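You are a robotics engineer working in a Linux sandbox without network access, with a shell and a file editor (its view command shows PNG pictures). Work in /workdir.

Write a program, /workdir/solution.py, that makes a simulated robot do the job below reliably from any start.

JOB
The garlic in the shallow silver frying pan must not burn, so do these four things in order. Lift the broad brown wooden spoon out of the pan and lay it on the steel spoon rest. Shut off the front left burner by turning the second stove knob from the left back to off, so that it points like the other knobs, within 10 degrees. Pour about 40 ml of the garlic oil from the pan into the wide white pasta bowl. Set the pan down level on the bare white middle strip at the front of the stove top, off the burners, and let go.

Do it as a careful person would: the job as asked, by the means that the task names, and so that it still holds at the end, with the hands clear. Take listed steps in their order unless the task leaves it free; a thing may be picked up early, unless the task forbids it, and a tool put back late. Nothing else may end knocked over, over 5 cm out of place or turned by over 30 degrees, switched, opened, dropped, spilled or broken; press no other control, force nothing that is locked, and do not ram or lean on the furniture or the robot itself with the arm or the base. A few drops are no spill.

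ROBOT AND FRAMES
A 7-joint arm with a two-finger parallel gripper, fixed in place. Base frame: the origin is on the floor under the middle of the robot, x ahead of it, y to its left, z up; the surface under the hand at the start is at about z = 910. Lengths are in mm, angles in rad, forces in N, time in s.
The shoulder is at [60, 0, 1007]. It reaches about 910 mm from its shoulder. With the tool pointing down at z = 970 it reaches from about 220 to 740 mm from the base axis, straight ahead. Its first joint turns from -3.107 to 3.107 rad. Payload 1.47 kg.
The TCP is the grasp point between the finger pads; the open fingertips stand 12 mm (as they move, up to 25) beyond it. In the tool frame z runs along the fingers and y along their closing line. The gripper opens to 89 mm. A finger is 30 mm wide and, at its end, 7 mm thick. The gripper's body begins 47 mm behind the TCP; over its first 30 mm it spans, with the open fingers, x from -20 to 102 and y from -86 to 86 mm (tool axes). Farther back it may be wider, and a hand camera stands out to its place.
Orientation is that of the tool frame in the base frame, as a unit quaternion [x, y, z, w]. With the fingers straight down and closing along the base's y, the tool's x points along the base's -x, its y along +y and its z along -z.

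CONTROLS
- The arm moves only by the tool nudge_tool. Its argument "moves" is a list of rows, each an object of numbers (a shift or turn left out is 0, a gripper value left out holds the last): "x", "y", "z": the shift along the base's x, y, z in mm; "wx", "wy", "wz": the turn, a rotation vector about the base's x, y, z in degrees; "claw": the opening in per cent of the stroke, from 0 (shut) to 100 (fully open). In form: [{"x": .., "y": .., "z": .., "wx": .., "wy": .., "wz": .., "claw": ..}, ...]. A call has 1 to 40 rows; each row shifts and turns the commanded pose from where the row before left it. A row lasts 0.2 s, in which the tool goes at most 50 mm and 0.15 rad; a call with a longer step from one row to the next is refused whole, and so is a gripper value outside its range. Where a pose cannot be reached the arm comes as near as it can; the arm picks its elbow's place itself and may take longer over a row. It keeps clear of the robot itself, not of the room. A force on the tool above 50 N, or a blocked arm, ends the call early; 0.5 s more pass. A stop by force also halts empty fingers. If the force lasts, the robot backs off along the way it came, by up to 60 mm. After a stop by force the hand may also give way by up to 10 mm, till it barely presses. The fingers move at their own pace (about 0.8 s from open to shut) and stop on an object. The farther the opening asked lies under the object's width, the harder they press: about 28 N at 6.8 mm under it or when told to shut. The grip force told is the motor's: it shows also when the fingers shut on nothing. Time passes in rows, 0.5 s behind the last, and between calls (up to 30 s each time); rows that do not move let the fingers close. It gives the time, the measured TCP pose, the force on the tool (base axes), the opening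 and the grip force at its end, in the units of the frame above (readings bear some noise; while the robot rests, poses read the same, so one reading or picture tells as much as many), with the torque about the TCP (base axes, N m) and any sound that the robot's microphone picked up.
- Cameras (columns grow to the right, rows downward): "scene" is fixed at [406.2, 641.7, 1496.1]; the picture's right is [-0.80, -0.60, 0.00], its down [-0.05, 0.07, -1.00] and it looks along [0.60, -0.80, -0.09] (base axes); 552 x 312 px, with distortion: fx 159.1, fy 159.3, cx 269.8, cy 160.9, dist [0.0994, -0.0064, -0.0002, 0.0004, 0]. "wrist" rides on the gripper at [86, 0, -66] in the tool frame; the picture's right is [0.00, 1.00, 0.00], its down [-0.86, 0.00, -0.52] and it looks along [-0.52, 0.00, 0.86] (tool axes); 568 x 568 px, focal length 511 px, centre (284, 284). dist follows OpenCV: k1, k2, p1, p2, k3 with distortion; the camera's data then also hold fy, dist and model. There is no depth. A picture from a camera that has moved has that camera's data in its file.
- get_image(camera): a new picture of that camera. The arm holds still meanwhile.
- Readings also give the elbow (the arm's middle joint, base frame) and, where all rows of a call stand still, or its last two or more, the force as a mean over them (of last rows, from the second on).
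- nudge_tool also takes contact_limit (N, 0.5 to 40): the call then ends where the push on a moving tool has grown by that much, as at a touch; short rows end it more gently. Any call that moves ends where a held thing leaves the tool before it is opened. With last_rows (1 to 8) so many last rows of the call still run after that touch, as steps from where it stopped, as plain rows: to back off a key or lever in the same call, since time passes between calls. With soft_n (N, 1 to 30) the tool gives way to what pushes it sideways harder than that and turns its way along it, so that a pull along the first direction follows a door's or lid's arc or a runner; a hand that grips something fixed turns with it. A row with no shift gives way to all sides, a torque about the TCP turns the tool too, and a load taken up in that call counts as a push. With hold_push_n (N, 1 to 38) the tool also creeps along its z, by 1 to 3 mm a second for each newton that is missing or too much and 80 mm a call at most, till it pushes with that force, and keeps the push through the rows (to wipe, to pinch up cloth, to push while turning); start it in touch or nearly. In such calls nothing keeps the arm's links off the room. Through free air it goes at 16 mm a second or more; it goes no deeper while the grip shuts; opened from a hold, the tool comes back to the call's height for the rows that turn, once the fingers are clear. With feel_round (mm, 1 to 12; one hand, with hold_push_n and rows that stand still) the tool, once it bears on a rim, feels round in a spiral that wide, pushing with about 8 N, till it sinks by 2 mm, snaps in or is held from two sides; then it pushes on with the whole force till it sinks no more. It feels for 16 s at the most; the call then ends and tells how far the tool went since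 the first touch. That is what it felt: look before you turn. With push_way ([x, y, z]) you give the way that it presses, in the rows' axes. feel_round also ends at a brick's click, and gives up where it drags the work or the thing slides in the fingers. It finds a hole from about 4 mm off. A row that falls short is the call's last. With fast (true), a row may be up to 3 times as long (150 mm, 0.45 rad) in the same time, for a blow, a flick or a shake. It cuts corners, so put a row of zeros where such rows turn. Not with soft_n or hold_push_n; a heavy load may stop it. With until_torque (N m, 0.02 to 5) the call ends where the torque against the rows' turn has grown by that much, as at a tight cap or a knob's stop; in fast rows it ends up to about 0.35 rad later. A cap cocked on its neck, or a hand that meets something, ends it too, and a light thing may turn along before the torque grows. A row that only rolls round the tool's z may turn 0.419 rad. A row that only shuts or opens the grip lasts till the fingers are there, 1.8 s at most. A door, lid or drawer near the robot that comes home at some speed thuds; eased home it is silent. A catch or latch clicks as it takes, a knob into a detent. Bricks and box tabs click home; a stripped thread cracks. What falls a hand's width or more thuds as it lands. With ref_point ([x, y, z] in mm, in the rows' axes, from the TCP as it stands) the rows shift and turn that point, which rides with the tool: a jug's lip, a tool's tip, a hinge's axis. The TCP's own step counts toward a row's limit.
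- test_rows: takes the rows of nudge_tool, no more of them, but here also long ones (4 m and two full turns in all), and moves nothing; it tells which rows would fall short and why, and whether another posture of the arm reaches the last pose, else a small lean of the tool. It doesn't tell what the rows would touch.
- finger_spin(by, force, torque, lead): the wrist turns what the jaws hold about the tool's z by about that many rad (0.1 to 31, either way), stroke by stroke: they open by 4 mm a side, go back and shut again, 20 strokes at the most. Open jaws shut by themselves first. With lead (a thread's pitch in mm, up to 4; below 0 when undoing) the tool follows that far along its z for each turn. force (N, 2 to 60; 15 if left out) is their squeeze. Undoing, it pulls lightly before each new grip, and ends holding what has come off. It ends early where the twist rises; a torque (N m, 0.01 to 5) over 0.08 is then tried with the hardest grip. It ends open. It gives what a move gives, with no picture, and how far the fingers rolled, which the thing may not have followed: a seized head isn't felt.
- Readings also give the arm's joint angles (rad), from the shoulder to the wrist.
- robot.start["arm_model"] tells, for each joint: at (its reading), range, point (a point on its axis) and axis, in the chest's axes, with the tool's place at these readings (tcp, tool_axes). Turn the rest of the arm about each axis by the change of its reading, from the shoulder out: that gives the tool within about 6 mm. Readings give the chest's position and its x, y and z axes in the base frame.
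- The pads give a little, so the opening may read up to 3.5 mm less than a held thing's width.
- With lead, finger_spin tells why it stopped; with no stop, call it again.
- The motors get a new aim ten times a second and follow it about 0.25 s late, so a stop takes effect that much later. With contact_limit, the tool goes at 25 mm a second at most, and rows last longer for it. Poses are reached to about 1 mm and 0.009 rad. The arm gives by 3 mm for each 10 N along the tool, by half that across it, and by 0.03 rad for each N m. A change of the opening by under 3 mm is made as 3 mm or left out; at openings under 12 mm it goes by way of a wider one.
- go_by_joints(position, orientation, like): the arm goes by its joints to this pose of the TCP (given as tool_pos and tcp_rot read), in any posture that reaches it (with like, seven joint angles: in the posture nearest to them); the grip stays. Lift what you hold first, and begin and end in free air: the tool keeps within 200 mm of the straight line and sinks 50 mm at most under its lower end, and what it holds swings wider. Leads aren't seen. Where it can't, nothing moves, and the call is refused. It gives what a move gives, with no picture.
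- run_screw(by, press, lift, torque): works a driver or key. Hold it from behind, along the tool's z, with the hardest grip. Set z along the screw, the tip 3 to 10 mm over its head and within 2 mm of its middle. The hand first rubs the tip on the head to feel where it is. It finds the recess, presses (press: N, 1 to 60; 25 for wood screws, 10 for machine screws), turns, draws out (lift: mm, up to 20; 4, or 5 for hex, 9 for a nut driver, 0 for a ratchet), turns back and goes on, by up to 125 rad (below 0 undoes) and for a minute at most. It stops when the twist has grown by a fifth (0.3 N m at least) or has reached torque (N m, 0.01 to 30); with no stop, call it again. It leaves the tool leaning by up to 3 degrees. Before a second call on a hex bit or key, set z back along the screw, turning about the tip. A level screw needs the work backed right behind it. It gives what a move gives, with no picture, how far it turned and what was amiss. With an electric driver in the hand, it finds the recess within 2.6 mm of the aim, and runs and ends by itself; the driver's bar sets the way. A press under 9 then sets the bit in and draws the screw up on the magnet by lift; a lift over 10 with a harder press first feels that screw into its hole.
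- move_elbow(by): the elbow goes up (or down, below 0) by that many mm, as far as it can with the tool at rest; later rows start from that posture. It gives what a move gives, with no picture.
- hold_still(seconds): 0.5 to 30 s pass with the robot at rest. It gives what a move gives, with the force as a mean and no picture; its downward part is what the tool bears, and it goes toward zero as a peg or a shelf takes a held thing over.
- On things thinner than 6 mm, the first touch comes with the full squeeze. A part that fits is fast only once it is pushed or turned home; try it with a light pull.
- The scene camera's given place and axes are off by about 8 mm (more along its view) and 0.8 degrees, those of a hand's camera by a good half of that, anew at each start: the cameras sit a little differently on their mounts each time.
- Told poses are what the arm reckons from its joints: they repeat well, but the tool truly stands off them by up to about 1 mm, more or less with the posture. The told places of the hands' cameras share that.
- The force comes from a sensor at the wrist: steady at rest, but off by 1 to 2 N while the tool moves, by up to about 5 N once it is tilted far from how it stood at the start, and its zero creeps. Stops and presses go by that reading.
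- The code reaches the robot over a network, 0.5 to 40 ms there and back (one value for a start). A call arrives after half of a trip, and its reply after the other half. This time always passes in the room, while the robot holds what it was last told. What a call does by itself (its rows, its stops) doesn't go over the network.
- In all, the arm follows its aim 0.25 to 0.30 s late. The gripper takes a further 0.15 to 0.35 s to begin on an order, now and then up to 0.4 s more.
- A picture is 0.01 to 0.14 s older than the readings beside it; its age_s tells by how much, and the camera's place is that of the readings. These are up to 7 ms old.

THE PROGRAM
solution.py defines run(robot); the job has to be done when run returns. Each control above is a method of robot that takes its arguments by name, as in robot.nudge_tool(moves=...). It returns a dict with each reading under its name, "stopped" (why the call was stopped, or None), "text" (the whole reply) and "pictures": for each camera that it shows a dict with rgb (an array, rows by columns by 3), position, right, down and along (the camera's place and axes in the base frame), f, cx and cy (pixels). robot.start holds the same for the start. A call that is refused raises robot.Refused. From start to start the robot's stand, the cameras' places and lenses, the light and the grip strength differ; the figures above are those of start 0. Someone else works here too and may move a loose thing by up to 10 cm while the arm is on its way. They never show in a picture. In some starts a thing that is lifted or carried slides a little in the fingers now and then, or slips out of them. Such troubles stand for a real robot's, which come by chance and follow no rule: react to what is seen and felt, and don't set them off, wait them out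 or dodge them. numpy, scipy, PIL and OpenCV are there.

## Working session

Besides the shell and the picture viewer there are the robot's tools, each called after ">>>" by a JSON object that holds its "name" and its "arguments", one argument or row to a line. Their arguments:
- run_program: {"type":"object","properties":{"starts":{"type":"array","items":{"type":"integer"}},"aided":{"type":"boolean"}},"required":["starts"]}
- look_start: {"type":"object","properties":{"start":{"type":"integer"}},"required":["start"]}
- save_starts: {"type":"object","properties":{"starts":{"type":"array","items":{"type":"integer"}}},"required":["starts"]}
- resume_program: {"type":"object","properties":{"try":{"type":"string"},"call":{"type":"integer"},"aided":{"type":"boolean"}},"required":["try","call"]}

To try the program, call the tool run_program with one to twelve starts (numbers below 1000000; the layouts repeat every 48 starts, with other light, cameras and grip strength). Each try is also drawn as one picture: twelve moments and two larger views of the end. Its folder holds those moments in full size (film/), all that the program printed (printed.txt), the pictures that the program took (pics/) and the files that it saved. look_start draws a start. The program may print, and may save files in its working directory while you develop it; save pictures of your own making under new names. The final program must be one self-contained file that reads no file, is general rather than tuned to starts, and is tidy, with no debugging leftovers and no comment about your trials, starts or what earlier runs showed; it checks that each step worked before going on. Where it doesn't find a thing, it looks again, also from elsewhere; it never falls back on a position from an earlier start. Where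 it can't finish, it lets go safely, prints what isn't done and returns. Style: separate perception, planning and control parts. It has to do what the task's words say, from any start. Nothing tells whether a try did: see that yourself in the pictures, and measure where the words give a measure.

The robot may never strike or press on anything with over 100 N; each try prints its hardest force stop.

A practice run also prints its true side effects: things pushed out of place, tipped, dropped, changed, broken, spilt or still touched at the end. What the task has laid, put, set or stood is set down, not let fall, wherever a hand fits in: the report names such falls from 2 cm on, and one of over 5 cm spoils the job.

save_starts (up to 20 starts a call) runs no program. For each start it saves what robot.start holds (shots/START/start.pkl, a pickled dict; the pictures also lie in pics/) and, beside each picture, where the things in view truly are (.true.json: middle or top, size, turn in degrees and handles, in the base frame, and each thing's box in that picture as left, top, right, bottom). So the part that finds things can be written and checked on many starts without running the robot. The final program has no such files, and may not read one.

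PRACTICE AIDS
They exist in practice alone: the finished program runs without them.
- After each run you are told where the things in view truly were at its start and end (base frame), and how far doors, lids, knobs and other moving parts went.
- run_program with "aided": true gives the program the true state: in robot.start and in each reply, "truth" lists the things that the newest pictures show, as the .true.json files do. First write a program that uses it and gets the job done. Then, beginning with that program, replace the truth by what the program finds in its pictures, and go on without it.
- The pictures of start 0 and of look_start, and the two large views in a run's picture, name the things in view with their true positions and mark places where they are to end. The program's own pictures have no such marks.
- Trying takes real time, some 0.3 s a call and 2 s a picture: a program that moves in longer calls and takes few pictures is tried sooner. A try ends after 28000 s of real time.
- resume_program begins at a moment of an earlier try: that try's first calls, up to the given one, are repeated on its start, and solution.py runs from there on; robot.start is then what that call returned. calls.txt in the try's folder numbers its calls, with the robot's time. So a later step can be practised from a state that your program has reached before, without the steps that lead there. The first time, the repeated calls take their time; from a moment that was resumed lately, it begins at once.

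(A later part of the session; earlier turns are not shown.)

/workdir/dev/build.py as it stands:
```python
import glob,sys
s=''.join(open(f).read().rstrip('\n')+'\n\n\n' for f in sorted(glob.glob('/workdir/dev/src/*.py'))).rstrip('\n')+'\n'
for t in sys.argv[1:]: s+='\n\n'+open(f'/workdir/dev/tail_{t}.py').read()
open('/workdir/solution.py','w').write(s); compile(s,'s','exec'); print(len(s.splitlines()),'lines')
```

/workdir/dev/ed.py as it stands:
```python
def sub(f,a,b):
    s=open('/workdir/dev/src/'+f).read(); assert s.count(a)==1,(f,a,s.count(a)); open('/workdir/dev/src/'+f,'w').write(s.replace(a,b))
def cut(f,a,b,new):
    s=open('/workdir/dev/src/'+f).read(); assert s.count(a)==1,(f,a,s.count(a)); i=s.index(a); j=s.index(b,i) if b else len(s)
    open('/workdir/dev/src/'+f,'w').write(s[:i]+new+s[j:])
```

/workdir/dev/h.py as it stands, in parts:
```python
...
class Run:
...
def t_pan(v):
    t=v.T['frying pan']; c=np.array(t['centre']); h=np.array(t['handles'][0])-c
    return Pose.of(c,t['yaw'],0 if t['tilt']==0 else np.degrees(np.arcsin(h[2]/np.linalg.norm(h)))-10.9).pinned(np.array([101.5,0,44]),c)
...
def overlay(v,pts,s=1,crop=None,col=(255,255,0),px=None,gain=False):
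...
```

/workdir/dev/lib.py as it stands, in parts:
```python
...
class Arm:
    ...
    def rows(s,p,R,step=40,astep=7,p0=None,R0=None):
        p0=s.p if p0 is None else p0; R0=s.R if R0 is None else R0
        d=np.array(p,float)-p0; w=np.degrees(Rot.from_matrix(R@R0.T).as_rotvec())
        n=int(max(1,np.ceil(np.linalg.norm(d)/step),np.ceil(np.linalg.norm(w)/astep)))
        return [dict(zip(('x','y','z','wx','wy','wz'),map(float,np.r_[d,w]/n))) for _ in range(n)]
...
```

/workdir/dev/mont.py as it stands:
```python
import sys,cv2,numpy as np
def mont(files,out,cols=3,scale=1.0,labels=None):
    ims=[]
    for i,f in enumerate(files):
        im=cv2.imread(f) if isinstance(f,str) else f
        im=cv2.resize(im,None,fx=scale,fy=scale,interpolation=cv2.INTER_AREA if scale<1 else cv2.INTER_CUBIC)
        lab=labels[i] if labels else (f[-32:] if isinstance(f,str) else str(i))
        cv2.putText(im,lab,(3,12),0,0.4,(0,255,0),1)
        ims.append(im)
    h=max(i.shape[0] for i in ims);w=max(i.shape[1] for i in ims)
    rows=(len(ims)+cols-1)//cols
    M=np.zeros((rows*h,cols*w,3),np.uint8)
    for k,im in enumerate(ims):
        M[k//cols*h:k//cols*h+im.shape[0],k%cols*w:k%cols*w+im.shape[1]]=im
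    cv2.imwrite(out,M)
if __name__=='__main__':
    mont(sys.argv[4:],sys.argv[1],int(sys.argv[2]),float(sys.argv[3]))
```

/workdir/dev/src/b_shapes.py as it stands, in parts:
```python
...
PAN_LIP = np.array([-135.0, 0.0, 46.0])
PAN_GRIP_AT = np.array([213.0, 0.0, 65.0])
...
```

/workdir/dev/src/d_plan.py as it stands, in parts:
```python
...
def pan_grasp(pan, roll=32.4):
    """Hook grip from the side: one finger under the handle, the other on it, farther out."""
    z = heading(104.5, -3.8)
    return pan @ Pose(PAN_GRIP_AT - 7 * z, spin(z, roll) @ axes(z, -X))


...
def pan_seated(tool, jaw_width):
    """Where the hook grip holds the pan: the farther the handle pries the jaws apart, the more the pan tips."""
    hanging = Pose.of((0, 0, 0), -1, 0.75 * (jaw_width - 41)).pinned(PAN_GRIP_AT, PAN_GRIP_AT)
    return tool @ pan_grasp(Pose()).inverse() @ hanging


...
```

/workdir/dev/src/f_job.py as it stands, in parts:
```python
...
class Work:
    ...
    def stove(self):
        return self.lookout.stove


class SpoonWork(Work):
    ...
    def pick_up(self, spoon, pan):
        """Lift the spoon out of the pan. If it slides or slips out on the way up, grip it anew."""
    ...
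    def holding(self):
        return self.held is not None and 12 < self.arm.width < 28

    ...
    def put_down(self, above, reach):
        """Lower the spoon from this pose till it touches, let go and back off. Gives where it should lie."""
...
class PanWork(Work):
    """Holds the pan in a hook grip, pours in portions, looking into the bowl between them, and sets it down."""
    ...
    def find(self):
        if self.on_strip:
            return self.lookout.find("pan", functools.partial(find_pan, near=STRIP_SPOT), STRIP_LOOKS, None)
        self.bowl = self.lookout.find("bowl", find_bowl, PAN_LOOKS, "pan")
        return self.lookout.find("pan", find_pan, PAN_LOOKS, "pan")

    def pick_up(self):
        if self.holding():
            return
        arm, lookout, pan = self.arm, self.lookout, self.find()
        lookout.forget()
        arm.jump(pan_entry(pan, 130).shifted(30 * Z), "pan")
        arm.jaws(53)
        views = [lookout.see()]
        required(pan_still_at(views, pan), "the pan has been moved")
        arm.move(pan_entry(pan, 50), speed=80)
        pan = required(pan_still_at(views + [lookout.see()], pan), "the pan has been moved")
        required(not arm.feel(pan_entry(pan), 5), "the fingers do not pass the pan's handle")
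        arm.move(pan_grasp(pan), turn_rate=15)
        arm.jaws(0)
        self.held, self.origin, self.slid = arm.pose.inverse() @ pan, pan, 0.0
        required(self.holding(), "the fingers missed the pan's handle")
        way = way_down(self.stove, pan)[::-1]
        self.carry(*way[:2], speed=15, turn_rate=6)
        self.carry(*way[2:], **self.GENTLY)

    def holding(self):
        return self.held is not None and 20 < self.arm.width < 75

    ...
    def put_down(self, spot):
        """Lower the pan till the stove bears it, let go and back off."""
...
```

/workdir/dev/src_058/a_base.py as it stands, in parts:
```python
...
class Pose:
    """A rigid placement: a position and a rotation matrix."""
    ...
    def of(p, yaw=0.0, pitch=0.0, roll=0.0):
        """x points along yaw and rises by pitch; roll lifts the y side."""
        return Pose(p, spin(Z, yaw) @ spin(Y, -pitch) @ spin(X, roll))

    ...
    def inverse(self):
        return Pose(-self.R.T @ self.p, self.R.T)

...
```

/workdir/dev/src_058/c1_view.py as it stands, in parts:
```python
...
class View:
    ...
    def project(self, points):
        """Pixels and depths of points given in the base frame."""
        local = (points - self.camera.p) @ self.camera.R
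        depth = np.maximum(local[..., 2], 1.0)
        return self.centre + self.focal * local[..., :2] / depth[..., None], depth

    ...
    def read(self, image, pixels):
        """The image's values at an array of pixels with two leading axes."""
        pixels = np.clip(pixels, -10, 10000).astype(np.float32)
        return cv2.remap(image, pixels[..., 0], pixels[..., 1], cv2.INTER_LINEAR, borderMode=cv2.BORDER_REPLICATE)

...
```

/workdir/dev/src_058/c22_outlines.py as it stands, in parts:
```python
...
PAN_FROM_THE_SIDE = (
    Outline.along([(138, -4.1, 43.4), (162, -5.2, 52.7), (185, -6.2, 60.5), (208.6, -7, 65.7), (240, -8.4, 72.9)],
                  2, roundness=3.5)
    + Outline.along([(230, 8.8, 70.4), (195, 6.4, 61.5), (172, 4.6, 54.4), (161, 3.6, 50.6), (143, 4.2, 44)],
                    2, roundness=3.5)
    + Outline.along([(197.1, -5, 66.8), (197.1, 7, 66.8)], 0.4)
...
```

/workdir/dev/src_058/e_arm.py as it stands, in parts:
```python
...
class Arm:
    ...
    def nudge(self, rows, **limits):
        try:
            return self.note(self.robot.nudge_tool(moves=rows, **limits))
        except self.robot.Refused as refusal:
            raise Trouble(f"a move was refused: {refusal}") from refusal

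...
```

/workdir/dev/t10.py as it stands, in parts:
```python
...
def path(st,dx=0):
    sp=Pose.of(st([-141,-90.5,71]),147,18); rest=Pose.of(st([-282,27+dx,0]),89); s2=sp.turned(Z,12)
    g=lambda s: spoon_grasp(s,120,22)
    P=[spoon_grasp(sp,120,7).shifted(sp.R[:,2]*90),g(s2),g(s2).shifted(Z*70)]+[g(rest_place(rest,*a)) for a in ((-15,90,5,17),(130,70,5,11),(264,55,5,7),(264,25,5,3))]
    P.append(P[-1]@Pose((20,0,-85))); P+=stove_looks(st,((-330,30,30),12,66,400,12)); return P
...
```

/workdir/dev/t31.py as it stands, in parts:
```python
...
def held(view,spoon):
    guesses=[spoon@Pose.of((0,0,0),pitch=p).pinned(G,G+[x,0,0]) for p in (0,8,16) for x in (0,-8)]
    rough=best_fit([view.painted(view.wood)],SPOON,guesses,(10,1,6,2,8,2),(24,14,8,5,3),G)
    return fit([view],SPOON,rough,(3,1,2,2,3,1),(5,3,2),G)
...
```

View /tmp/a.png

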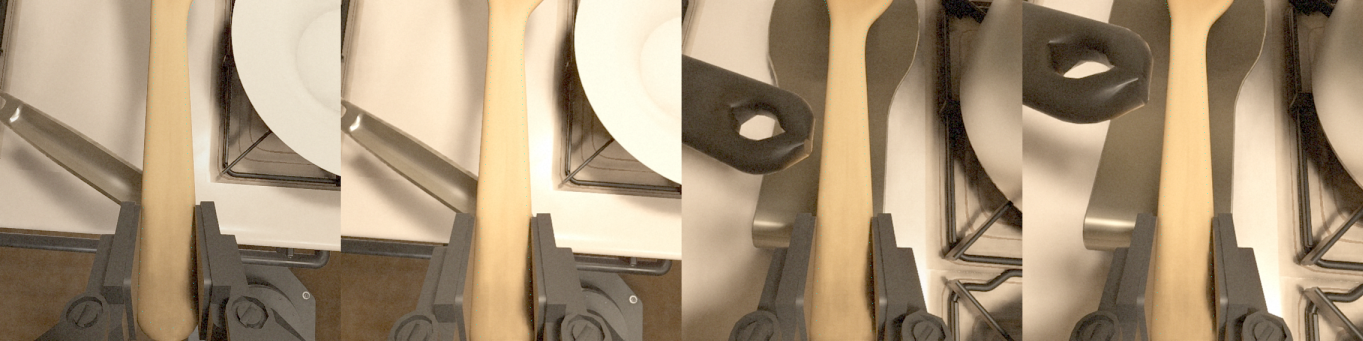

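```bash
cd /workdir/dev; cat > t67.py <<'E'
from h import *
for d in sorted(glob.glob('/workdir/runs/'+sys.argv[1]+'*')):
    L=open(d+'/log.txt').read().splitlines(); out=[]; last=None
    for l in L:
        w=l.split()
        if len(w)>3 and w[2]=='pan_in_hand':
            out.append('%.0f'%float(w[-3])+('!' if 'NO' in l else ''))
        elif len(w)>1 and w[1]=='oil_in_bowl': out.append('[%s]'%w[2])
        elif len(w)>1 and w[1]=='next_tilt': out.append('<%s>'%w[2])
    k=[l.split()[0] for l in L if 'torque grew' in l]
    print(d[-12:],'off@',k,' '.join(out))
E
python3 t67.py 061; python3 t67.py 058; python3 t67.py 051
```

```text
061_start120 off@ ['84.9'] 38 38 38 [0.0] <36.8> 38 38 38 38 38 38 39 [19.1] <40.5> 39 38 38 38 38 44 44 [42.7] 47 48 48
061_start121 off@ ['107.0'] 37 37 38 [0.0] <36.8> 38 38 36 36 36 36 36 [27.0] <38.6> 36 36 36 35 35 37 37 [40.7] 37 37 37
061_start122 off@ ['71.0'] 38 38 38 [0.0] <36.8> 38 38 38 38 38 38 38 [24.9] <39.5> 38 38 38 38 37 37 37 [39.4] 37 37 37
061_start123 off@ ['70.6'] 36 36 36 [0.0] <36.8> 36 36 36 36 35 35 35 [18.7] <39.8> 35 35 34 32 32 32 32 [34.9] <39.4> 32 32 32 32 31 31 31 [39.0] 31 31 31
061_start124 off@ ['70.1'] 37 37 37 [0.0] <36.8> 37 37 37 36 36 36 36 [18.7] <40.8> 36 36 36 36 36 36 36 [39.8] 36 36 36
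061_start125 off@ ['80.6'] 42 42 42 [0.0] <36.8> 42 42 42 42 42 42 42 [23.7] <40.0> 42 42 42 42 42 42 42 [39.8] 42 42 42
061_start126 off@ ['70.1'] 38 38 38 [0.0] <36.8> 38 38 38 37 37 37 37 [24.5] <39.4> 37 37 37 37 36 36 36 [39.0] 36 36 36
061_start127 off@ ['67.4'] 36 36 36 [0.0] <36.8> 36 36 36 36 36 36 36 [22.0] <39.8> 36 36 36 35 35 36 36 [39.8] 36 36 36
061_start128 off@ ['66.7'] 38 38 38 [0.0] <36.8> 37 37 37 37 36 37 37 [27.0] <38.9> 37 36 36 36 36 36 36 [39.0] 36 36 36
061_start129 off@ ['67.8'] 36 36 36 [0.0] <36.8> 36 36 35 34 34 34 34 [19.5] <39.8> 34 34 33 32 31 31 31 [34.0] <39.5> 31 31 31 30 30 30 30 [37.8] 30 30 30
061_start130 off@ ['84.2'] 40 40 43 [0.0] <36.8> 43 43 43 43 43 43 43 [24.1] <39.2> 43 43 43 43 43 46 46 [37.3] 46 46 46
061_start131 off@ ['71.6'] 38 38 38 [0.0] <36.8> 37 37 37 37 37 37 37 [20.7] <40.0> 37 36 36 36 36 36 36 [39.8] 36 36 36
058_start112 off@ ['70.8'] 41 41 41 [0.0] <36.8> 41 41 38 37 36 37 37 [17.4] <39.3> 37 36 35 35 34 34 36 [39.8] 36 36 36
058_start113 off@ ['69.2'] 37 37 37 [0.0] <36.8> 37 37 37 37 37 37 37 [22.4] <40.2> 37 37 37 37 37 37 37 [41.5] 37 37 37
058_start114 off@ ['69.8'] 37 37 37 [0.0] <36.8> 37 36 36 36 36 36 36 [24.9] <39.4> 36 36 36 36 36 36 36 [39.8] 36 36 36
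058_start115 off@ ['69.2'] 37 37 37 [0.0] <36.8> 37 37 37 36 36 36 36 [21.2] <39.9> 36 36 36 36 35 38 38 [43.2] 38 38 38
058_start116 off@ ['69.9'] 37 37 38 [0.0] <36.8> 38 38 37 36 36 36 36 [20.3] <39.6> 36 36 36 36 35 36 36 [40.3] 37 37 37
058_start117 off@ ['108.6'] 37 37 37 [0.0] <36.8> 36 36 36 36 36 36 36 [22.8] <40.3> 36 36 35 34 34 35 35 [40.3] 37 37 37 36! 36 36 36 36
058_start118 off@ ['70.6'] 37 37 37 [0.0] <36.8> 37 36 36 36 36 36 36 [24.1] <40.2> 36 36 36 36 36 36 39 [46.9] 40! 39 39
058_start119 off@ ['71.2'] 36 36 36 [0.0] <36.8> 36 36 36 36 36 37 37 [27.0] <38.8> 36 36 36 36 36 36 36 [36.1] 38! 38 38
051_start105 off@ ['71.8'] 38 55 55 [0.0] <36.8> 55 55 52 51 51 51 51 [21.6] <39.9> 52! 51! 51! 51 51! 51! 51! [46.0] 51 51 51!
051_start106 off@ ['67.8'] 37 37 37 [0.0] <36.8> 37 37 37 37 37 37 37 [25.3] <39.4> 37 37 36 36 36 36 36 [42.3] 36 36 36
051_start109 off@ ['106.1'] 37 37 37 [0.0] <36.8> 37 37 37 37 37 39 39 [28.5] <38.7> 39 38 38 38 38 39 39 [42.3] 39 39 39
051_start110 off@ ['97.3'] 38 38 38 [0.0] <36.8> 38 38 38 38 37 37 37 [27.6] <39.1> 37 37 37 37 37 37 37 [43.7] 37 37 37
051_start111 off@ ['71.5'] 40 40 40 [0.0] <36.8> 40 40 40 40 40 40 40 [29.0] <38.9> 40 40 40 40 40 40 40 [41.4] 40 40 40
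```

```bash
cd /workdir/dev; grep -n "pan_in_hand\|STOP\|SOUND" ../runs/051_start105/log.txt | sed -n 3,7p | cut -c1-160; python3 - <<'E'
from ed import *
sub('f_job.py','''    def pick_up(self):
        if self.holding():
            return
        arm, lookout, pan = self.arm, self.lookout, self.find()
''','''    def pick_up(self):
        """Lift the pan unless it is held. If it slides far on the way up, set it back and grip it anew."""
        if not self.holding():
            self.lift()
            if self.arm.width > 47:
                self.put_down(self.origin)
                self.lift()

    def lift(self):
        arm, lookout, pan = self.arm, self.lookout, self.find()
''')
E
cat > tail_pan.py <<'E'
_init=PanWork.__init__
def init(s,arm,lookout):
    _init(s,arm,lookout)
    key=int(round((lookout.stove.p[0]-281)/50)),int(round((-307-lookout.stove.p[1])/50))
    share,claw={(0,0):(0.3,60),(0,2):(0.6,66),(1,0):(0.2,100),(2,1):(0.4,72),(1,1):(0.45,100)}[key]
    state=dict(n=0); nudge=arm.nudge
    def dropping(rows,**k):
        if s.holding() and state['n']<1 and not k and sum(r.get('z',0) for r in rows)>40:
            state['n']+=1; n=int(len(rows)*share)
            nudge(rows[:n]); nudge([{'claw':claw}]); st=nudge([{'claw':0}])
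            print('loosened at',share,claw,arm.pose.p.round(),arm.time,arm.width)
            return nudge(rows[n:]) if s.holding() else 'the held thing left the tool'
        return nudge(rows,**k)
    arm.nudge=dropping
PanWork.__init__=init
E
python3 build.py pan log
```

```text
29:102.0 #22 pan_in_hand PAN_FROM_THE_SIDE 0.73/0.45 179 OK [ 544.7 -532.4  954.1] 150.4 -1.1 1.1 w 38.2 fz -9.6
30:105.8 #23 pan_in_hand PAN_FROM_THE_SIDE 0.60/0.45 157 OK [ 542.2 -502.8  961.4] 151.9 11.5 11.5 w 55.4 fz -9.7
31:109.8 #24 pan_in_hand PAN_FROM_THE_SIDE 0.68/0.45 153 OK [ 396.9 -511.   987.5] 124.4 -0.9 0.9 w 55.4 fz -10.9
35:117.5 #25 pan_in_hand PAN_FROM_THE_SIDE 0.51/0.45 155 OK [  80.5 -379.5 1025.6] 102.1 26.9 26.9 w 54.7 fz -10.6
36:119.6 #26 pan_in_hand PAN_FROM_THE_SIDE 0.64/0.45 156 OK [  82.1 -383.5 1033.3] 101.8 31.7 31.7 w 54.7 fz -10.6
1500 lines
```

>>> {"name": "run_program", "arguments": {
  "starts": [111,121,113,114,115],
  "aided": true
}}

```text
start 111: the program ran to its end; ended at 193 s after 131 calls; force stops 0; side effects: none; picture: runs/063_start111/film.png
truly, at the start (base frame, mm): wooden spoon middle [369.0, -452.0, 985.0], turned 147.0 degrees; spoon rest middle [252.0, -711.0, 930.0], turned -91.0 degrees; front left burner knob middle [485.0, -303.0, 838.0], turned to 90.0 degrees (shut 0.0, open 165.0); frying pan middle [408.0, -429.0, 978.0], turned 152.0 degrees; pasta bowl middle [62.0, -469.0, 956.0], turned 180.0 degrees; stove middle strip top [281.0, -435.0, 914.0], turned 180.0 degrees; burner grate middle [62.0, -473.0, 922.0], turned 180.0 degrees; back right burner knob middle [-19.0, -303.0, 838.0], turned to 0.0 degrees (shut 0.0, open 165.0); front right burner knob middle [81.0, -303.0, 838.0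], turned to 0.0 degrees (shut 0.0, open 165.0); stock pot lid middle [62.0, -699.0, 1094.0], turned -90.0 degrees
truly, at the end (base frame, mm): wooden spoon middle [238.0, -705.0, 944.0], turned 94.0 degrees; spoon rest middle [252.0, -711.0, 930.0], turned -91.0 degrees; front left burner knob middle [485.0, -303.0, 838.0], turned to -0.0 degrees (shut 0.0, open 165.0); frying pan middle [228.0, -328.0, 958.0], turned 123.0 degrees; pasta bowl middle [62.0, -469.0, 956.0], turned 180.0 degrees; stove middle strip top [281.0, -435.0, 914.0], turned 180.0 degrees; oven knob middle [283.0, -303.0, 838.0], turned to 0.0 degrees (shut 0.0, open 265.0)
truly, parts that move: front left burner knob turns from 0 (shut) to 165 (open) degrees: 90 at the start, -0 to 90 on the way, -0 at the end; back right burner knob turns from 0 (shut) to 165 (open) degrees: 0 at the start, 0 to 0 on the way, 0 at the end; front right burner knob turns from 0 (shut) to 165 (open) degrees: 0 at the start, 0 to 0 on the way, 0 at the end; oven knob turns from 0 (shut) to 265 (open) degrees: 0 at the start, 0 to 0 on the way, 0 at the end; back left burner knob turns from 0 (shut) to 165 (open) degrees: 0 at the start, 0 to 0 on the way, 0 at the end; oven door turns from 0 (shut) to 88 (open) degrees: -0 at the start, -0 to -0 on the way, -0 at the end
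Done: the spoon lies on its rest
Done: the knob points 1 degrees from off
loosened at 0.3 60 [ 313. -367. 1021.] 103.5 44.4
Done: the bowl holds about 43 ml
Done: the pan stands on the strip

start 121: the program ran to its end; ended at 228 s after 151 calls; force stops 0; side effects: none; picture: runs/063_start121/film.png
truly, at the start (base frame, mm): wooden spoon middle [369.0, -552.0, 985.0], turned 147.0 degrees; spoon rest middle [252.0, -811.0, 930.0], turned -91.0 degrees; front left burner knob middle [485.0, -403.0, 838.0], turned to 90.0 degrees (shut 0.0, open 165.0); frying pan middle [408.0, -529.0, 978.0], turned 152.0 degrees; pasta bowl middle [62.0, -569.0, 956.0], turned 180.0 degrees; stove middle strip top [281.0, -535.0, 914.0], turned 180.0 degrees; oven knob middle [283.0, -403.0, 838.0], turned to 0.0 degrees (shut 0.0, open 265.0); front right burner knob middle [81.0, -403.0, 838.0], turned to 0.0 degrees (shut 0.0, open 165.0); burner grate middle [62.0, -573.0, 922.0], turned 180.0 degrees
truly, at the end (base frame, mm): wooden spoon middle [240.0, -805.0, 944.0], turned 94.0 degrees; spoon rest middle [252.0, -811.0, 930.0], turned -91.0 degrees; front left burner knob middle [485.0, -403.0, 838.0], turned to -0.0 degrees (shut 0.0, open 165.0); frying pan middle [228.0, -431.0, 958.0], turned 121.0 degrees; pasta bowl middle [62.0, -569.0, 956.0], turned 180.0 degrees; stove middle strip top [281.0, -535.0, 914.0], turned 180.0 degrees; oven knob middle [283.0, -403.0, 838.0], turned to 0.0 degrees (shut 0.0, open 265.0)
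truly, parts that move: front left burner knob turns from 0 (shut) to 165 (open) degrees: 90 at the start, -0 to 90 on the way, -0 at the end; oven knob turns from 0 (shut) to 265 (open) degrees: 0 at the start, 0 to 0 on the way, 0 at the end; front right burner knob turns from 0 (shut) to 165 (open) degrees: 0 at the start, 0 to 0 on the way, 0 at the end; hood light knob turns from 0 (shut) to 90 (open) degrees: 90 at the start, 90 to 90 on the way, 90 at the end; back left burner knob turns from 0 (shut) to 165 (open) degrees: 0 at the start, 0 to 0 on the way, 0 at the end; back right burner knob turns from 0 (shut) to 165 (open) degrees: 0 at the start, 0 to 0 on the way, 0 at the end; oven door turns from 0 (shut) to 88 (open) degrees: -0 at the start, -0 to -0 on the way, -0 at the end
Done: the spoon lies on its rest
Done: the knob points -1 degrees from off
loosened at 0.6 66 [ 313. -458. 1050.] 108.0 44.9
Done: the bowl holds about 43 ml
Done: the pan stands on the strip

start 113: the program ran to its end; ended at 194 s after 131 calls; force stops 0; side effects: none; picture: runs/063_start113/film.png
truly, at the start (base frame, mm): wooden spoon middle [419.0, -452.0, 985.0], turned 147.0 degrees; spoon rest middle [302.0, -711.0, 930.0], turned -91.0 degrees; front left burner knob middle [535.0, -303.0, 838.0], turned to 90.0 degrees (shut 0.0, open 165.0); frying pan middle [458.0, -429.0, 978.0], turned 152.0 degrees; pasta bowl middle [112.0, -469.0, 956.0], turned 180.0 degrees; stove middle strip top [331.0, -435.0, 914.0], turned 180.0 degrees; hood light knob middle [100.0, -421.0, 1655.0], turned to 90.0 degrees (shut 0.0, open 90.0); burner grate middle [112.0, -472.0, 922.0], turned 180.0 degrees; stock pot lid middle [112.0, -699.0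, 1094.0], turned -90.0 degrees
truly, at the end (base frame, mm): wooden spoon middle [290.0, -703.0, 944.0], turned 94.0 degrees; spoon rest middle [302.0, -711.0, 930.0], turned -91.0 degrees; front left burner knob middle [535.0, -303.0, 838.0], turned to -0.0 degrees (shut 0.0, open 165.0); frying pan middle [281.0, -325.0, 958.0], turned 122.0 degrees; pasta bowl middle [112.0, -469.0, 956.0], turned 180.0 degrees; stove middle strip top [331.0, -435.0, 914.0], turned 180.0 degrees; oven knob middle [333.0, -303.0, 838.0], turned to 0.0 degrees (shut 0.0, open 265.0)
truly, parts that move: front left burner knob turns from 0 (shut) to 165 (open) degrees: 90 at the start, -0 to 91.1 on the way, -0 at the end; hood light knob turns from 0 (shut) to 90 (open) degrees: 90 at the start, 90 to 90 on the way, 90 at the end; oven knob turns from 0 (shut) to 265 (open) degrees: 0 at the start, 0 to 0 on the way, 0 at the end; back left burner knob turns from 0 (shut) to 165 (open) degrees: 0 at the start, 0 to 0 on the way, 0 at the end; front right burner knob turns from 0 (shut) to 165 (open) degrees: 0 at the start, 0 to 0 on the way, 0 at the end; oven door turns from 0 (shut) to 88 (open) degrees: -0 at the start, -0 to -0 on the way, -0 at the end; back right burner knob turns from 0 (shut) to 165 (open) degrees: 0 at the start, 0 to 0 on the way, 0 at the end
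Done: the spoon lies on its rest
Done: the knob points 1 degrees from off
loosened at 0.2 100 [ 361. -367. 1014.] 103.5 42.1
Done: the bowl holds about 40 ml
Done: the pan stands on the strip

start 114: the program ran to its end; ended at 221 s after 150 calls; force stops 0; side effects: none; picture: runs/063_start114/film.png
truly, at the start (base frame, mm): wooden spoon middle [469.0, -502.0, 985.0], turned 147.0 degrees; spoon rest middle [352.0, -761.0, 930.0], turned -91.0 degrees; front left burner knob middle [585.0, -353.0, 838.0], turned to 90.0 degrees (shut 0.0, open 165.0); frying pan middle [508.0, -479.0, 978.0], turned 152.0 degrees; pasta bowl middle [162.0, -519.0, 956.0], turned 180.0 degrees; stove middle strip top [381.0, -485.0, 914.0], turned 180.0 degrees
truly, at the end (base frame, mm): wooden spoon middle [338.0, -756.0, 944.0], turned 94.0 degrees; spoon rest middle [352.0, -761.0, 930.0], turned -91.0 degrees; front left burner knob middle [585.0, -353.0, 838.0], turned to -0.0 degrees (shut 0.0, open 165.0); frying pan middle [329.0, -377.0, 958.0], turned 121.0 degrees; pasta bowl middle [162.0, -519.0, 956.0], turned 180.0 degrees; stove middle strip top [381.0, -485.0, 914.0], turned 180.0 degrees; oven knob middle [383.0, -353.0, 838.0], turned to 0.0 degrees (shut 0.0, open 265.0)
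truly, parts that move: front left burner knob turns from 0 (shut) to 165 (open) degrees: 90 at the start, -0 to 90 on the way, -0 at the end; hood light knob turns from 0 (shut) to 90 (open) degrees: 90 at the start, 90 to 90 on the way, 90 at the end; oven knob turns from 0 (shut) to 265 (open) degrees: 0 at the start, 0 to 0 on the way, 0 at the end; back left burner knob turns from 0 (shut) to 165 (open) degrees: 0 at the start, 0 to 0 on the way, 0 at the end; front right burner knob turns from 0 (shut) to 165 (open) degrees: 0 at the start, 0 to 0 on the way, 0 at the end; oven door turns from 0 (shut) to 88 (open) degrees: -0 at the start, -0 to -0 on the way, -0 at the end; back right burner knob turns from 0 (shut) to 165 (open) degrees: 0 at the start, 0 to 0 on the way, 0 at the end
Done: the spoon lies on its rest
Done: the knob points 2 degrees from off
loosened at 0.4 72 [ 412. -413. 1029.] 102.8 42.3
Done: the bowl holds about 39 ml
Done: the pan stands on the strip

start 115: the program ran to its end; ended at 198 s after 131 calls; force stops 0; side effects: none; picture: runs/063_start115/film.png
truly, at the start (base frame, mm): wooden spoon middle [419.0, -502.0, 985.0], turned 147.0 degrees; spoon rest middle [302.0, -761.0, 930.0], turned -91.0 degrees; front left burner knob middle [535.0, -353.0, 838.0], turned to 90.0 degrees (shut 0.0, open 165.0); frying pan middle [458.0, -479.0, 978.0], turned 152.0 degrees; pasta bowl middle [112.0, -519.0, 956.0], turned 180.0 degrees; stove middle strip top [331.0, -485.0, 914.0], turned 180.0 degrees
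truly, at the end (base frame, mm): wooden spoon middle [289.0, -756.0, 944.0], turned 94.0 degrees; spoon rest middle [302.0, -761.0, 930.0], turned -91.0 degrees; front left burner knob middle [535.0, -353.0, 838.0], turned to -0.0 degrees (shut 0.0, open 165.0); frying pan middle [283.0, -380.0, 958.0], turned 118.0 degrees; pasta bowl middle [112.0, -519.0, 956.0], turned 180.0 degrees; stove middle strip top [331.0, -485.0, 914.0], turned 180.0 degrees; oven knob middle [333.0, -353.0, 838.0], turned to 0.0 degrees (shut 0.0, open 265.0)
truly, parts that move: front left burner knob turns from 0 (shut) to 165 (open) degrees: 90 at the start, -0 to 90 on the way, -0 at the end; oven knob turns from 0 (shut) to 265 (open) degrees: 0 at the start, 0 to 0 on the way, 0 at the end; back left burner knob turns from 0 (shut) to 165 (open) degrees: 0 at the start, 0 to 0 on the way, 0 at the end; front right burner knob turns from 0 (shut) to 165 (open) degrees: 0 at the start, 0 to 0 on the way, 0 at the end; back right burner knob turns from 0 (shut) to 165 (open) degrees: 0 at the start, 0 to 0 on the way, 0 at the end; oven door turns from 0 (shut) to 88 (open) degrees: -0 at the start, -0 to -0 on the way, -0 at the end
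Done: the spoon lies on its rest
Done: the knob points 1 degrees from off
loosened at 0.45 100 [ 361. -415. 1039.] 106.8 42.8
Done: the bowl holds about 36 ml
Done: the pan stands on the strip
```

```bash
cd /workdir/dev; python3 t67.py 063; cat > t68.py <<'E'
from h import *
for d in sorted(glob.glob('/workdir/runs/'+sys.argv[1]+'*')):
    R=Run(os.path.basename(d)); out=[]
    for l in open(d+'/log.txt').read().splitlines():
        w=l.split()
        if len(w)>3 and w[2]=='pan_in_hand':
            v=R.v[int(w[1][1:])]; T=t_pan(v); a=l.split('[')[1].split(']'); p=Pose.of([float(x) for x in a[0].split()],*[float(x) for x in a[1].split()[:2]])
            out.append(np.r_[p(PAN_LIP)-T(PAN_LIP),p.pitch-T.pitch,float(w[4][:4])*100,(v.tool@pan_grasp(Pose()).inverse()).inverse()(T(PAN_GRIP_AT))-PAN_GRIP_AT])
    o=np.array(out); print(d[-12:],'err mean',o[:,:5].mean(0),'absmax',np.abs(o[:,:4]).max(0),'minsup',o[:,4].min(),'slide',o[0,5:],o[1,5:],o[-1,5:])
E
python3 t68.py 063; python3 t68.py 061
```

```text
063_start111 off@ ['69.4'] 40 44 44 [0.0] <36.8> 44 44 44 44 44 44 44 [24.5] <39.5> 44 44 44 44 44 44 44 [43.2] 44 44 44
063_start113 off@ ['68.8'] 37 42 42 [0.0] <36.8> 42 42 42 42 42 42 42 [21.6] <39.7> 42 42 42 42 41 41 41 [39.8] 41 41 41
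063_start114 off@ ['68.0'] 37 42 42 [0.0] <36.8> 42 42 42 42 41 41 41 [26.6] <38.9> 41 41 41 37 37 38 38 [32.0] <38.0> 38 38 38 37 37 37 37 [39.4] 37 37 37
063_start115 off@ ['70.9'] 36 43 43 [0.0] <36.8> 43 43 42 42 42 42 42 [30.7] <38.2> 42 42 42 42 42 42 42 [36.1] 43! 42 42
063_start121 off@ ['70.9'] 36 44 44 [0.0] <36.8> 44 44 43 40 39 39 40 [15.8] <38.5> 39 39 39 39 38 38 38 [33.6] <39.3> 38 38 37 37 36 38 38 [42.7] 38 38 38
063_start111 err mean [-2.  -0.9  1.6  0.1 77.8] absmax [16.3  6.1 13.6  1.6] minsup 70.0 slide [ 0.7  0.9 -0.5] [-1.9  1.3 -0.6] [-2.2  0.3 -0.5]
063_start113 err mean [-3.4 -1.5 -1.7  0.2 78. ] absmax [6.2 5.6 4.3 0.7] minsup 70.0 slide [0.1 1.6 0.6] [-3.5 -1.2  0.1] [-3.8 -1.5  0.1]
063_start114 err mean [ 0.8  0.5  2.6 -0.3 79.2] absmax [13.   6.4 11.3  1.5] minsup 72.0 slide [0.2 1.5 0.5] [-4.7  1.7 -0.6] [-13.3  -4.8  -1. ]
063_start115 err mean [ 8.3  2.5  2.1 -0.5 73.2] absmax [46.3 27.7 10.7  1.2] minsup 42.0 slide [ 1.2 -1.9  0.1] [-8.6 -4.1 -1.8] [-18.  -17.6  -2.4]
063_start121 err mean [ 1.2  1.9  1.4 -0.2 75.9] absmax [13.5 13.  13.7  1.9] minsup 67.0 slide [0.3 3.1 0.4] [-5.9 -4.1 -0.8] [-17.7  -8.1  -2. ]
061_start120 err mean [-0.6  0.7 -2.2  0.5 74.2] absmax [10.3  3.6  7.7  1.2] minsup 56.99999999999999 slide [-0.2  2.3  0.3] [-0.3  3.1  0.1] [-13.  -11.2  -2.9]
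061_start121 err mean [ 4.3  1.3  1.7 -0.4 80.3] absmax [21.2 11.9 14.7  2.3] minsup 69.0 slide [1.3 0.5 0.3] [0.3 2.2 0.3] [-6.3 -7.2 -0.5]
061_start122 err mean [-3.6 -0.2 -1.8  0.5 78.5] absmax [14.7  7.2  6.1  0.9] minsup 72.0 slide [0.1 1.6 0.3] [0.1 0.5 0.6] [-2.8  0.1 -0.1]
061_start123 err mean [-1.6  0.4 -2.8  0.4 79.4] absmax [5.2 4.4 6.8 1. ] minsup 72.0 slide [0.6 1.2 0.3] [ 0.1 -0.3 -0.2] [-2.1  0.2  0.4]
061_start124 err mean [-2.6  0.2 -5.3  0.9 76. ] absmax [5.8 4.  9.3 1.4] minsup 69.0 slide [0.2 2.  0.2] [-0.1  2.8  0.6] [-0.4  1.   0.2]
061_start125 err mean [-3.4 -3.  -4.6  0.8 73.5] absmax [ 7.1 11.9 11.4  1.3] minsup 59.0 slide [-3.1  1.9  0.6] [-2.9  1.4  0.3] [-13.9 -11.8  -2.1]
061_start126 err mean [-3.3 -0.9 -0.3 -0.  80.2] absmax [6.9 5.  5.5 0.7] minsup 75.0 slide [ 0.7 -0.4  0.9] [ 0.6 -1.1  1.1] [-0.3 -1.8  0.4]
061_start127 err mean [-4.  -0.6 -1.8  0.5 79.3] absmax [7.  6.8 3.8 0.9] minsup 70.0 slide [ 0.5  2.7 -0.1] [-0.4  3.3 -0.3] [-2.7 -0.4 -0.4]
061_start128 err mean [-2.4 -1.4  2.6 -0.3 81.5] absmax [4.9 5.  6.  0.9] minsup 73.0 slide [ 1.3 -0.6 -0.2] [ 1.4  0.6 -0.1] [ 0.5 -1.3  0.1]
061_start129 err mean [ 3.2  2.2 -2.8  0.3 79. ] absmax [7.3 4.6 7.5 1. ] minsup 69.0 slide [ 0.7 -1.4  1. ] [ 0.6 -0.2  1.1] [-2.2 -1.   0.8]
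061_start130 err mean [-3.1 -1.8 -0.8  0.1 74.1] absmax [10.5  5.6  2.9  0.5] minsup 68.0 slide [-1.   1.6  1.7] [-0.2  1.9  1.8] [-6.2 -6.3 -0.5]
061_start131 err mean [-1.4  0.4 -2.5  0.5 80. ] absmax [3.7 5.1 6.2 1.1] minsup 73.0 slide [ 0.4  2.4 -0.1] [0.6 2.3 0.2] [0.5 3.  0.1]
```

```bash
cd /workdir/dev; cat > t69.py <<'E'
from h import *
for n in sys.argv[1:]:
    R=Run(n); print(n); ims=[]
    for l in open(R.dir+'/log.txt').read().splitlines():
        w=l.split()
        if len(w)>3 and w[2]=='pan_in_hand':
            v=R.v[int(w[1][1:])]; T=t_pan(v); a=l.split('[')[1].split(']'); p=Pose.of([float(x) for x in a[0].split()],*[float(x) for x in a[1].split()[:2]])
            seat=pan_seated(v.tool,v.jaw_width); e=p(PAN_LIP)-T(PAN_LIP)
            print(' ',w[0],w[1],v.tag,w[4][:4],w[6],'w',v.jaw_width,'lip err',e,'pitch %.1f/%.1f yaw %.1f/%.1f'%(p.pitch,T.pitch,p.yaw,T.yaw),'true slide',seat.inverse()(T(PAN_GRIP_AT))-PAN_GRIP_AT,'est',seat.inverse()(p(PAN_GRIP_AT))-PAN_GRIP_AT)
            if np.abs(e).max()>20: ims.append(overlay(v,[p(PAN_FROM_THE_SIDE.points)],s=2,gain=True,px=[(v.project(T(PAN_FROM_THE_SIDE.points))[0],(0,0,255))]))
    if ims: cv2.imwrite('/tmp/a_%s.png'%n[-3:],cv2.resize(np.hstack(ims[:2]),None,fx=.6,fy=.6,interpolation=cv2.INTER_AREA))
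E
python3 t69.py 063_start115 063_start121
```

```text
063_start115
  101.6 #22 carry<lift 0.82 OK w 36.3 lip err [-1.1 -2.7 -1.6] pitch -2.8/-2.9 yaw 150.8/151.0 true slide [ 1.3 -1.9  0.2] est [ 0.9 -0.2 -0.9]
  109.0 #23 carry<lift 0.77 OK w 43.2 lip err [ 2.8 11.2 10.7] pitch 4.4/5.6 yaw 153.5/152.0 true slide [-8.6 -4.3 -1.5] est [-4.6 -6.4  1.8]
  113.2 #24 carry<gauge 0.84 OK w 42.8 lip err [ 6.6 -3.8  0.3] pitch 0.3/0.6 yaw 123.3/123.0 true slide [-9.3 -5.7 -1.4] est [-16.   -7.3  -2.7]
  120.9 #25 carry<tip 0.82 OK w 42.8 lip err [ 1.5 -0.3  5.7] pitch 25.1/25.9 yaw 102.3/102.0 true slide [-10.1  -4.6  -1.6] est [-7.9 -4.3 -1.1]
  123.3 #26 carry<tip 0.73 OK w 42.8 lip err [ 4.2 -1.2  5.6] pitch 31.8/32.7 yaw 101.8/101.0 true slide [-9.6 -5.9 -1.4] est [-8.1 -5.8 -1.1]
  125.4 #27 carry<tip 0.75 OK w 42.3 lip err [ 1.4 -0.9  3.9] pitch 35.0/35.6 yaw 102.1/102.0 true slide [-9.7 -4.9 -1. ] est [-8.2 -5.6 -0.8]
  132.2 #28 carry<tip 0.75 OK w 42.1 lip err [ 1.3 -1.2  3.7] pitch 36.4/37.0 yaw 102.0/102.0 true slide [-9.4 -5.  -1.4] est [-8.1 -6.1 -1.2]
  134.2 #29 carry<tip 0.80 OK w 41.6 lip err [4.4 0.  3.4] pitch 26.5/27.0 yaw 101.9/101.0 true slide [-9.4 -6.  -1.6] est [-8.5 -5.6 -1.2]
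  139.9 #30 carry<tip 0.77 OK w 41.6 lip err [-0.1  0.3  5.5] pitch -0.3/0.6 yaw 109.9/110.0 true slide [-9.9 -5.1 -1.7] est [-9.3 -5.7 -1.4]
  142.8 #31 carry<gauge 0.87 OK w 41.6 lip err [ 6.2 -0.9  2.8] pitch -0.1/0.4 yaw 125.4/125.0 true slide [-10.5  -4.9  -1.7] est [-14.7  -7.   -2.2]
  149.9 #32 carry<tip 0.86 OK w 42.3 lip err [12.1 -2.4  1.6] pitch 25.9/26.7 yaw 102.1/100.0 true slide [-12.6  -9.8  -1.5] est [-15.8 -10.1  -2.7]
  152.3 #33 carry<tip 0.78 OK w 42.3 lip err [11.5 -2.7 -0.7] pitch 33.6/34.2 yaw 102.1/100.0 true slide [-11.9  -9.7  -1.1] est [-16.1 -10.2  -2.5]
  154.4 #34 carry<tip 0.80 OK w 42.1 lip err [ 9.2 -0.9 -3.1] pitch 36.6/36.6 yaw 101.8/100.0 true slide [-12.3  -9.8  -1.8] est [-16.3 -10.2  -2.8]
  161.2 #35 carry<tip 0.76 OK w 41.6 lip err [ 8.9 -2.1 -1.7] pitch 37.6/37.9 yaw 101.8/100.0 true slide [-12.3  -9.9  -1.9] est [-16.2  -9.9  -3. ]
  163.4 #36 carry<tip 0.81 OK w 41.6 lip err [ 8.8 -3.5  0.2] pitch 26.8/27.4 yaw 102.3/101.0 true slide [-12.1  -8.9  -1.6] est [-16.4 -10.   -2.7]
  169.1 #37 carry<tip 0.65 OK w 42.3 lip err [4.  2.  1.9] pitch 0.9/1.3 yaw 109.9/108.0 true slide [-16.5 -14.6  -2.5] est [-15.6  -7.6  -2.9]
  172.0 #38 carry<gauge 0.64 OK w 42.3 lip err [ 6.7  6.7 -1.3] pitch 0.3/0.1 yaw 125.0/122.0 true slide [-17.3 -15.8  -2.3] est [-15.3  -6.9  -2.2]
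  175.1 #39 carry<put_down 0.42 NO w 42.8 lip err [46.3 27.7 -3.1] pitch -1.9/-2.2 yaw 121.3/111.0 true slide [-18.4 -21.9  -2.3] est [-13.2 -13.5  -2.6]
  178.7 #40 carry<put_down 0.48 OK w 42.1 lip err [17.9 13.3  2.9] pitch -2.9/-2.1 yaw 120.1/115.0 true slide [-17.4 -19.8  -1.9] est [-13.3 -11.   -2.8]
  180.8 #41 carry<put_down 0.52 OK w 42.1 lip err [12.5 10.7  5.5] pitch -0.5/0.5 yaw 121.4/117.0 true slide [-17.7 -17.9  -2.2] est [-13.6  -7.4  -2.4]
063_start121
  103.5 #22 carry<lift 0.87 OK w 36.1 lip err [-2.  -2.5 -2.1] pitch -1.1/-1.4 yaw 150.2/151.0 true slide [0.2 3.1 0.4] est [0.6 1.4 0.4]
  109.4 #23 carry<lift 0.71 OK w 44.4 lip err [-0.9 -0.8  3.1] pitch 6.9/7.5 yaw 151.0/151.0 true slide [-5.9 -4.2 -0.5] est [-4.8 -3.1 -1.2]
  113.3 #24 carry<gauge 0.73 OK w 44.4 lip err [-5.  -3.8 -1.8] pitch 0.2/0.1 yaw 123.9/125.0 true slide [-6.1 -4.9 -0.4] est [-6.4 -5.3 -1.6]
  120.4 #25 carry<tip 0.69 OK w 44.4 lip err [-4.2 -0.6  0.1] pitch 25.3/25.4 yaw 102.4/103.0 true slide [-6.5 -5.6 -0.6] est [-6.1 -4.5 -1.3]
  123.4 #26 carry<tip 0.67 OK w 43.6 lip err [-4.6 -0.8 -0.2] pitch 31.4/31.5 yaw 102.0/103.0 true slide [-6.1 -3.8 -0.8] est [-6.  -4.1 -1.5]
  125.5 #27 carry<tip 0.68 OK w 43.1 lip err [-2.   0.3 -0.4] pitch 34.9/35.0 yaw 102.0/102.0 true slide [-6.4 -6.  -0.2] est [-6.1 -4.  -1.3]
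  132.8 #28 carry<tip 0.81 OK w 39.6 lip err [4.6 1.7 2.2] pitch 34.1/34.3 yaw 102.1/101.0 true slide [-8.1 -5.4 -0.9] est [-6.2 -5.  -0.6]
  134.9 #29 carry<tip 0.77 OK w 39.2 lip err [4.7 2.1 1.3] pitch 26.3/26.4 yaw 102.1/101.0 true slide [-8.  -5.4 -0.2] est [-6.3 -4.6 -0.3]
  140.5 #30 carry<tip 0.83 OK w 39.2 lip err [-1.6 -0.9 -1.6] pitch 0.2/0.1 yaw 108.8/109.0 true slide [-7.9 -5.5 -0.9] est [-8.3 -4.8 -2.1]
  143.6 #31 carry<gauge 0.86 OK w 39.6 lip err [-3.6 -2.3 -0.2] pitch -0.4/-0.3 yaw 125.4/126.0 true slide [-8.2 -3.9 -1.6] est [-7.9 -3.3 -2.4]
  150.7 #32 carry<tip 0.77 OK w 39.2 lip err [-3.3  0.4 -2. ] pitch 25.9/25.6 yaw 101.7/102.0 true slide [-8.  -4.9 -1.1] est [-8.  -3.3 -1.2]
  153.1 #33 carry<tip 0.79 OK w 39.2 lip err [-2.1  0.8 -2.7] pitch 33.9/33.6 yaw 101.9/102.0 true slide [-7.5 -4.9 -0.6] est [-8.  -3.5 -1.9]
  155.2 #34 carry<tip 0.79 OK w 39.2 lip err [-3.5  2.6 -3.7] pitch 36.8/36.1 yaw 101.5/102.0 true slide [-8.4 -4.7 -0.7] est [-8.1 -4.1 -1.6]
  162.0 #35 carry<tip 0.78 OK w 38.7 lip err [-0.9  1.6 -1.6] pitch 38.2/37.9 yaw 102.3/102.0 true slide [-8.1 -6.  -1.1] est [-7.8 -4.1 -1.8]
  164.5 #36 carry<tip 0.74 OK w 38.1 lip err [ 1.   2.  -2.8] pitch 25.4/25.0 yaw 101.7/101.0 true slide [-11.8  -7.   -1.5] est [-11.4  -4.6  -2.5]
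  170.2 #37 carry<tip 0.82 OK w 38.1 lip err [-2.6 -1.1  0.5] pitch -0.1/0.1 yaw 109.7/110.0 true slide [-11.7  -4.8  -1.6] est [-11.8  -3.8  -2.4]
  173.0 #38 carry<gauge 0.78 OK w 38.1 lip err [-1.8 -0.9 -0.1] pitch -0.8/-0.6 yaw 124.8/125.0 true slide [-11.8  -5.   -1.6] est [-11.5  -4.2  -2.7]
  180.1 #39 carry<tip 0.72 OK w 38.1 lip err [-1.9  1.9 -3.5] pitch 26.4/25.9 yaw 102.0/102.0 true slide [-12.   -5.4  -1.7] est [-11.6  -3.9  -2.6]
  182.8 #40 carry<tip 0.77 OK w 37.6 lip err [4.  1.8 2.2] pitch 33.8/34.0 yaw 102.7/102.0 true slide [-12.3  -5.3  -1.5] est [-10.2  -6.2  -1.2]
  184.6 #41 carry<tip 0.79 OK w 37.2 lip err [3.4 1.5 1.2] pitch 37.0/37.1 yaw 101.6/101.0 true slide [-11.9  -4.6  -1.4] est [-10.5  -5.5  -1.5]
  191.4 #42 carry<tip 0.80 OK w 36.7 lip err [3.9 1.4 1.4] pitch 39.1/39.2 yaw 102.0/101.0 true slide [-12.   -5.   -1.1] est [-10.6  -4.6  -1.2]
  193.7 #43 carry<tip 0.72 OK w 36.3 lip err [5.5 2.8 1.5] pitch 26.9/27.0 yaw 102.3/101.0 true slide [-12.6  -5.9  -1.3] est [-10.4  -5.   -1.4]
  199.3 #44 carry<tip 0.75 OK w 38.5 lip err [6.3 4.1 4.1] pitch 0.1/0.9 yaw 109.5/108.0 true slide [-17.4 -10.2  -2.5] est [-15.2  -8.4  -3. ]
  202.2 #45 carry<gauge 0.68 OK w 38.5 lip err [7.4 8.7 6.6] pitch -0.1/0.9 yaw 125.1/123.0 true slide [-17.5  -9.5  -2.7] est [-14.   -7.8  -2.2]
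  205.2 #46 carry<put_down 0.77 OK w 38.5 lip err [13.5 13.  13.7] pitch -3.3/-1.4 yaw 121.5/119.0 true slide [-17.4 -12.2  -3. ] est [-13.  -15.5  -1. ]
  208.9 #47 carry<put_down 0.67 OK w 38.5 lip err [8.4 8.7 9. ] pitch -2.4/-1.0 yaw 120.5/119.0 true slide [-17.1  -9.9  -2.5] est [-13.6 -12.4  -1.8]
  210.8 #48 carry<put_down 0.72 OK w 38.1 lip err [ 8.6  9.7 12.4] pitch -0.9/0.9 yaw 121.7/120.0 true slide [-17.5  -8.4  -2.6] est [-13.  -10.5  -1.1]
```

View /tmp/a_115.png

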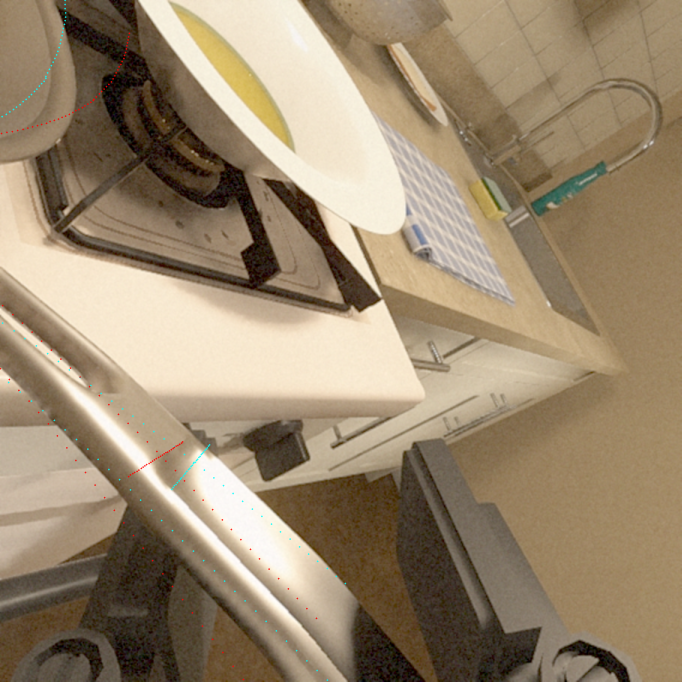

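```bash
cd /workdir/dev; cp tail_pan.py tail_pan2.py; cat >> tail_pan2.py <<'E'
def pick_up(s):
    if not s.holding():
        s.lift(); s.put_down(s.origin); s.lift()
PanWork.pick_up=pick_up
E
sed -i "s/st=nudge(\[{'claw':0}\])/st=nudge([{'claw':58}])/" tail_pan2.py; python3 build.py pan2 log
```

```text
1504 lines
```

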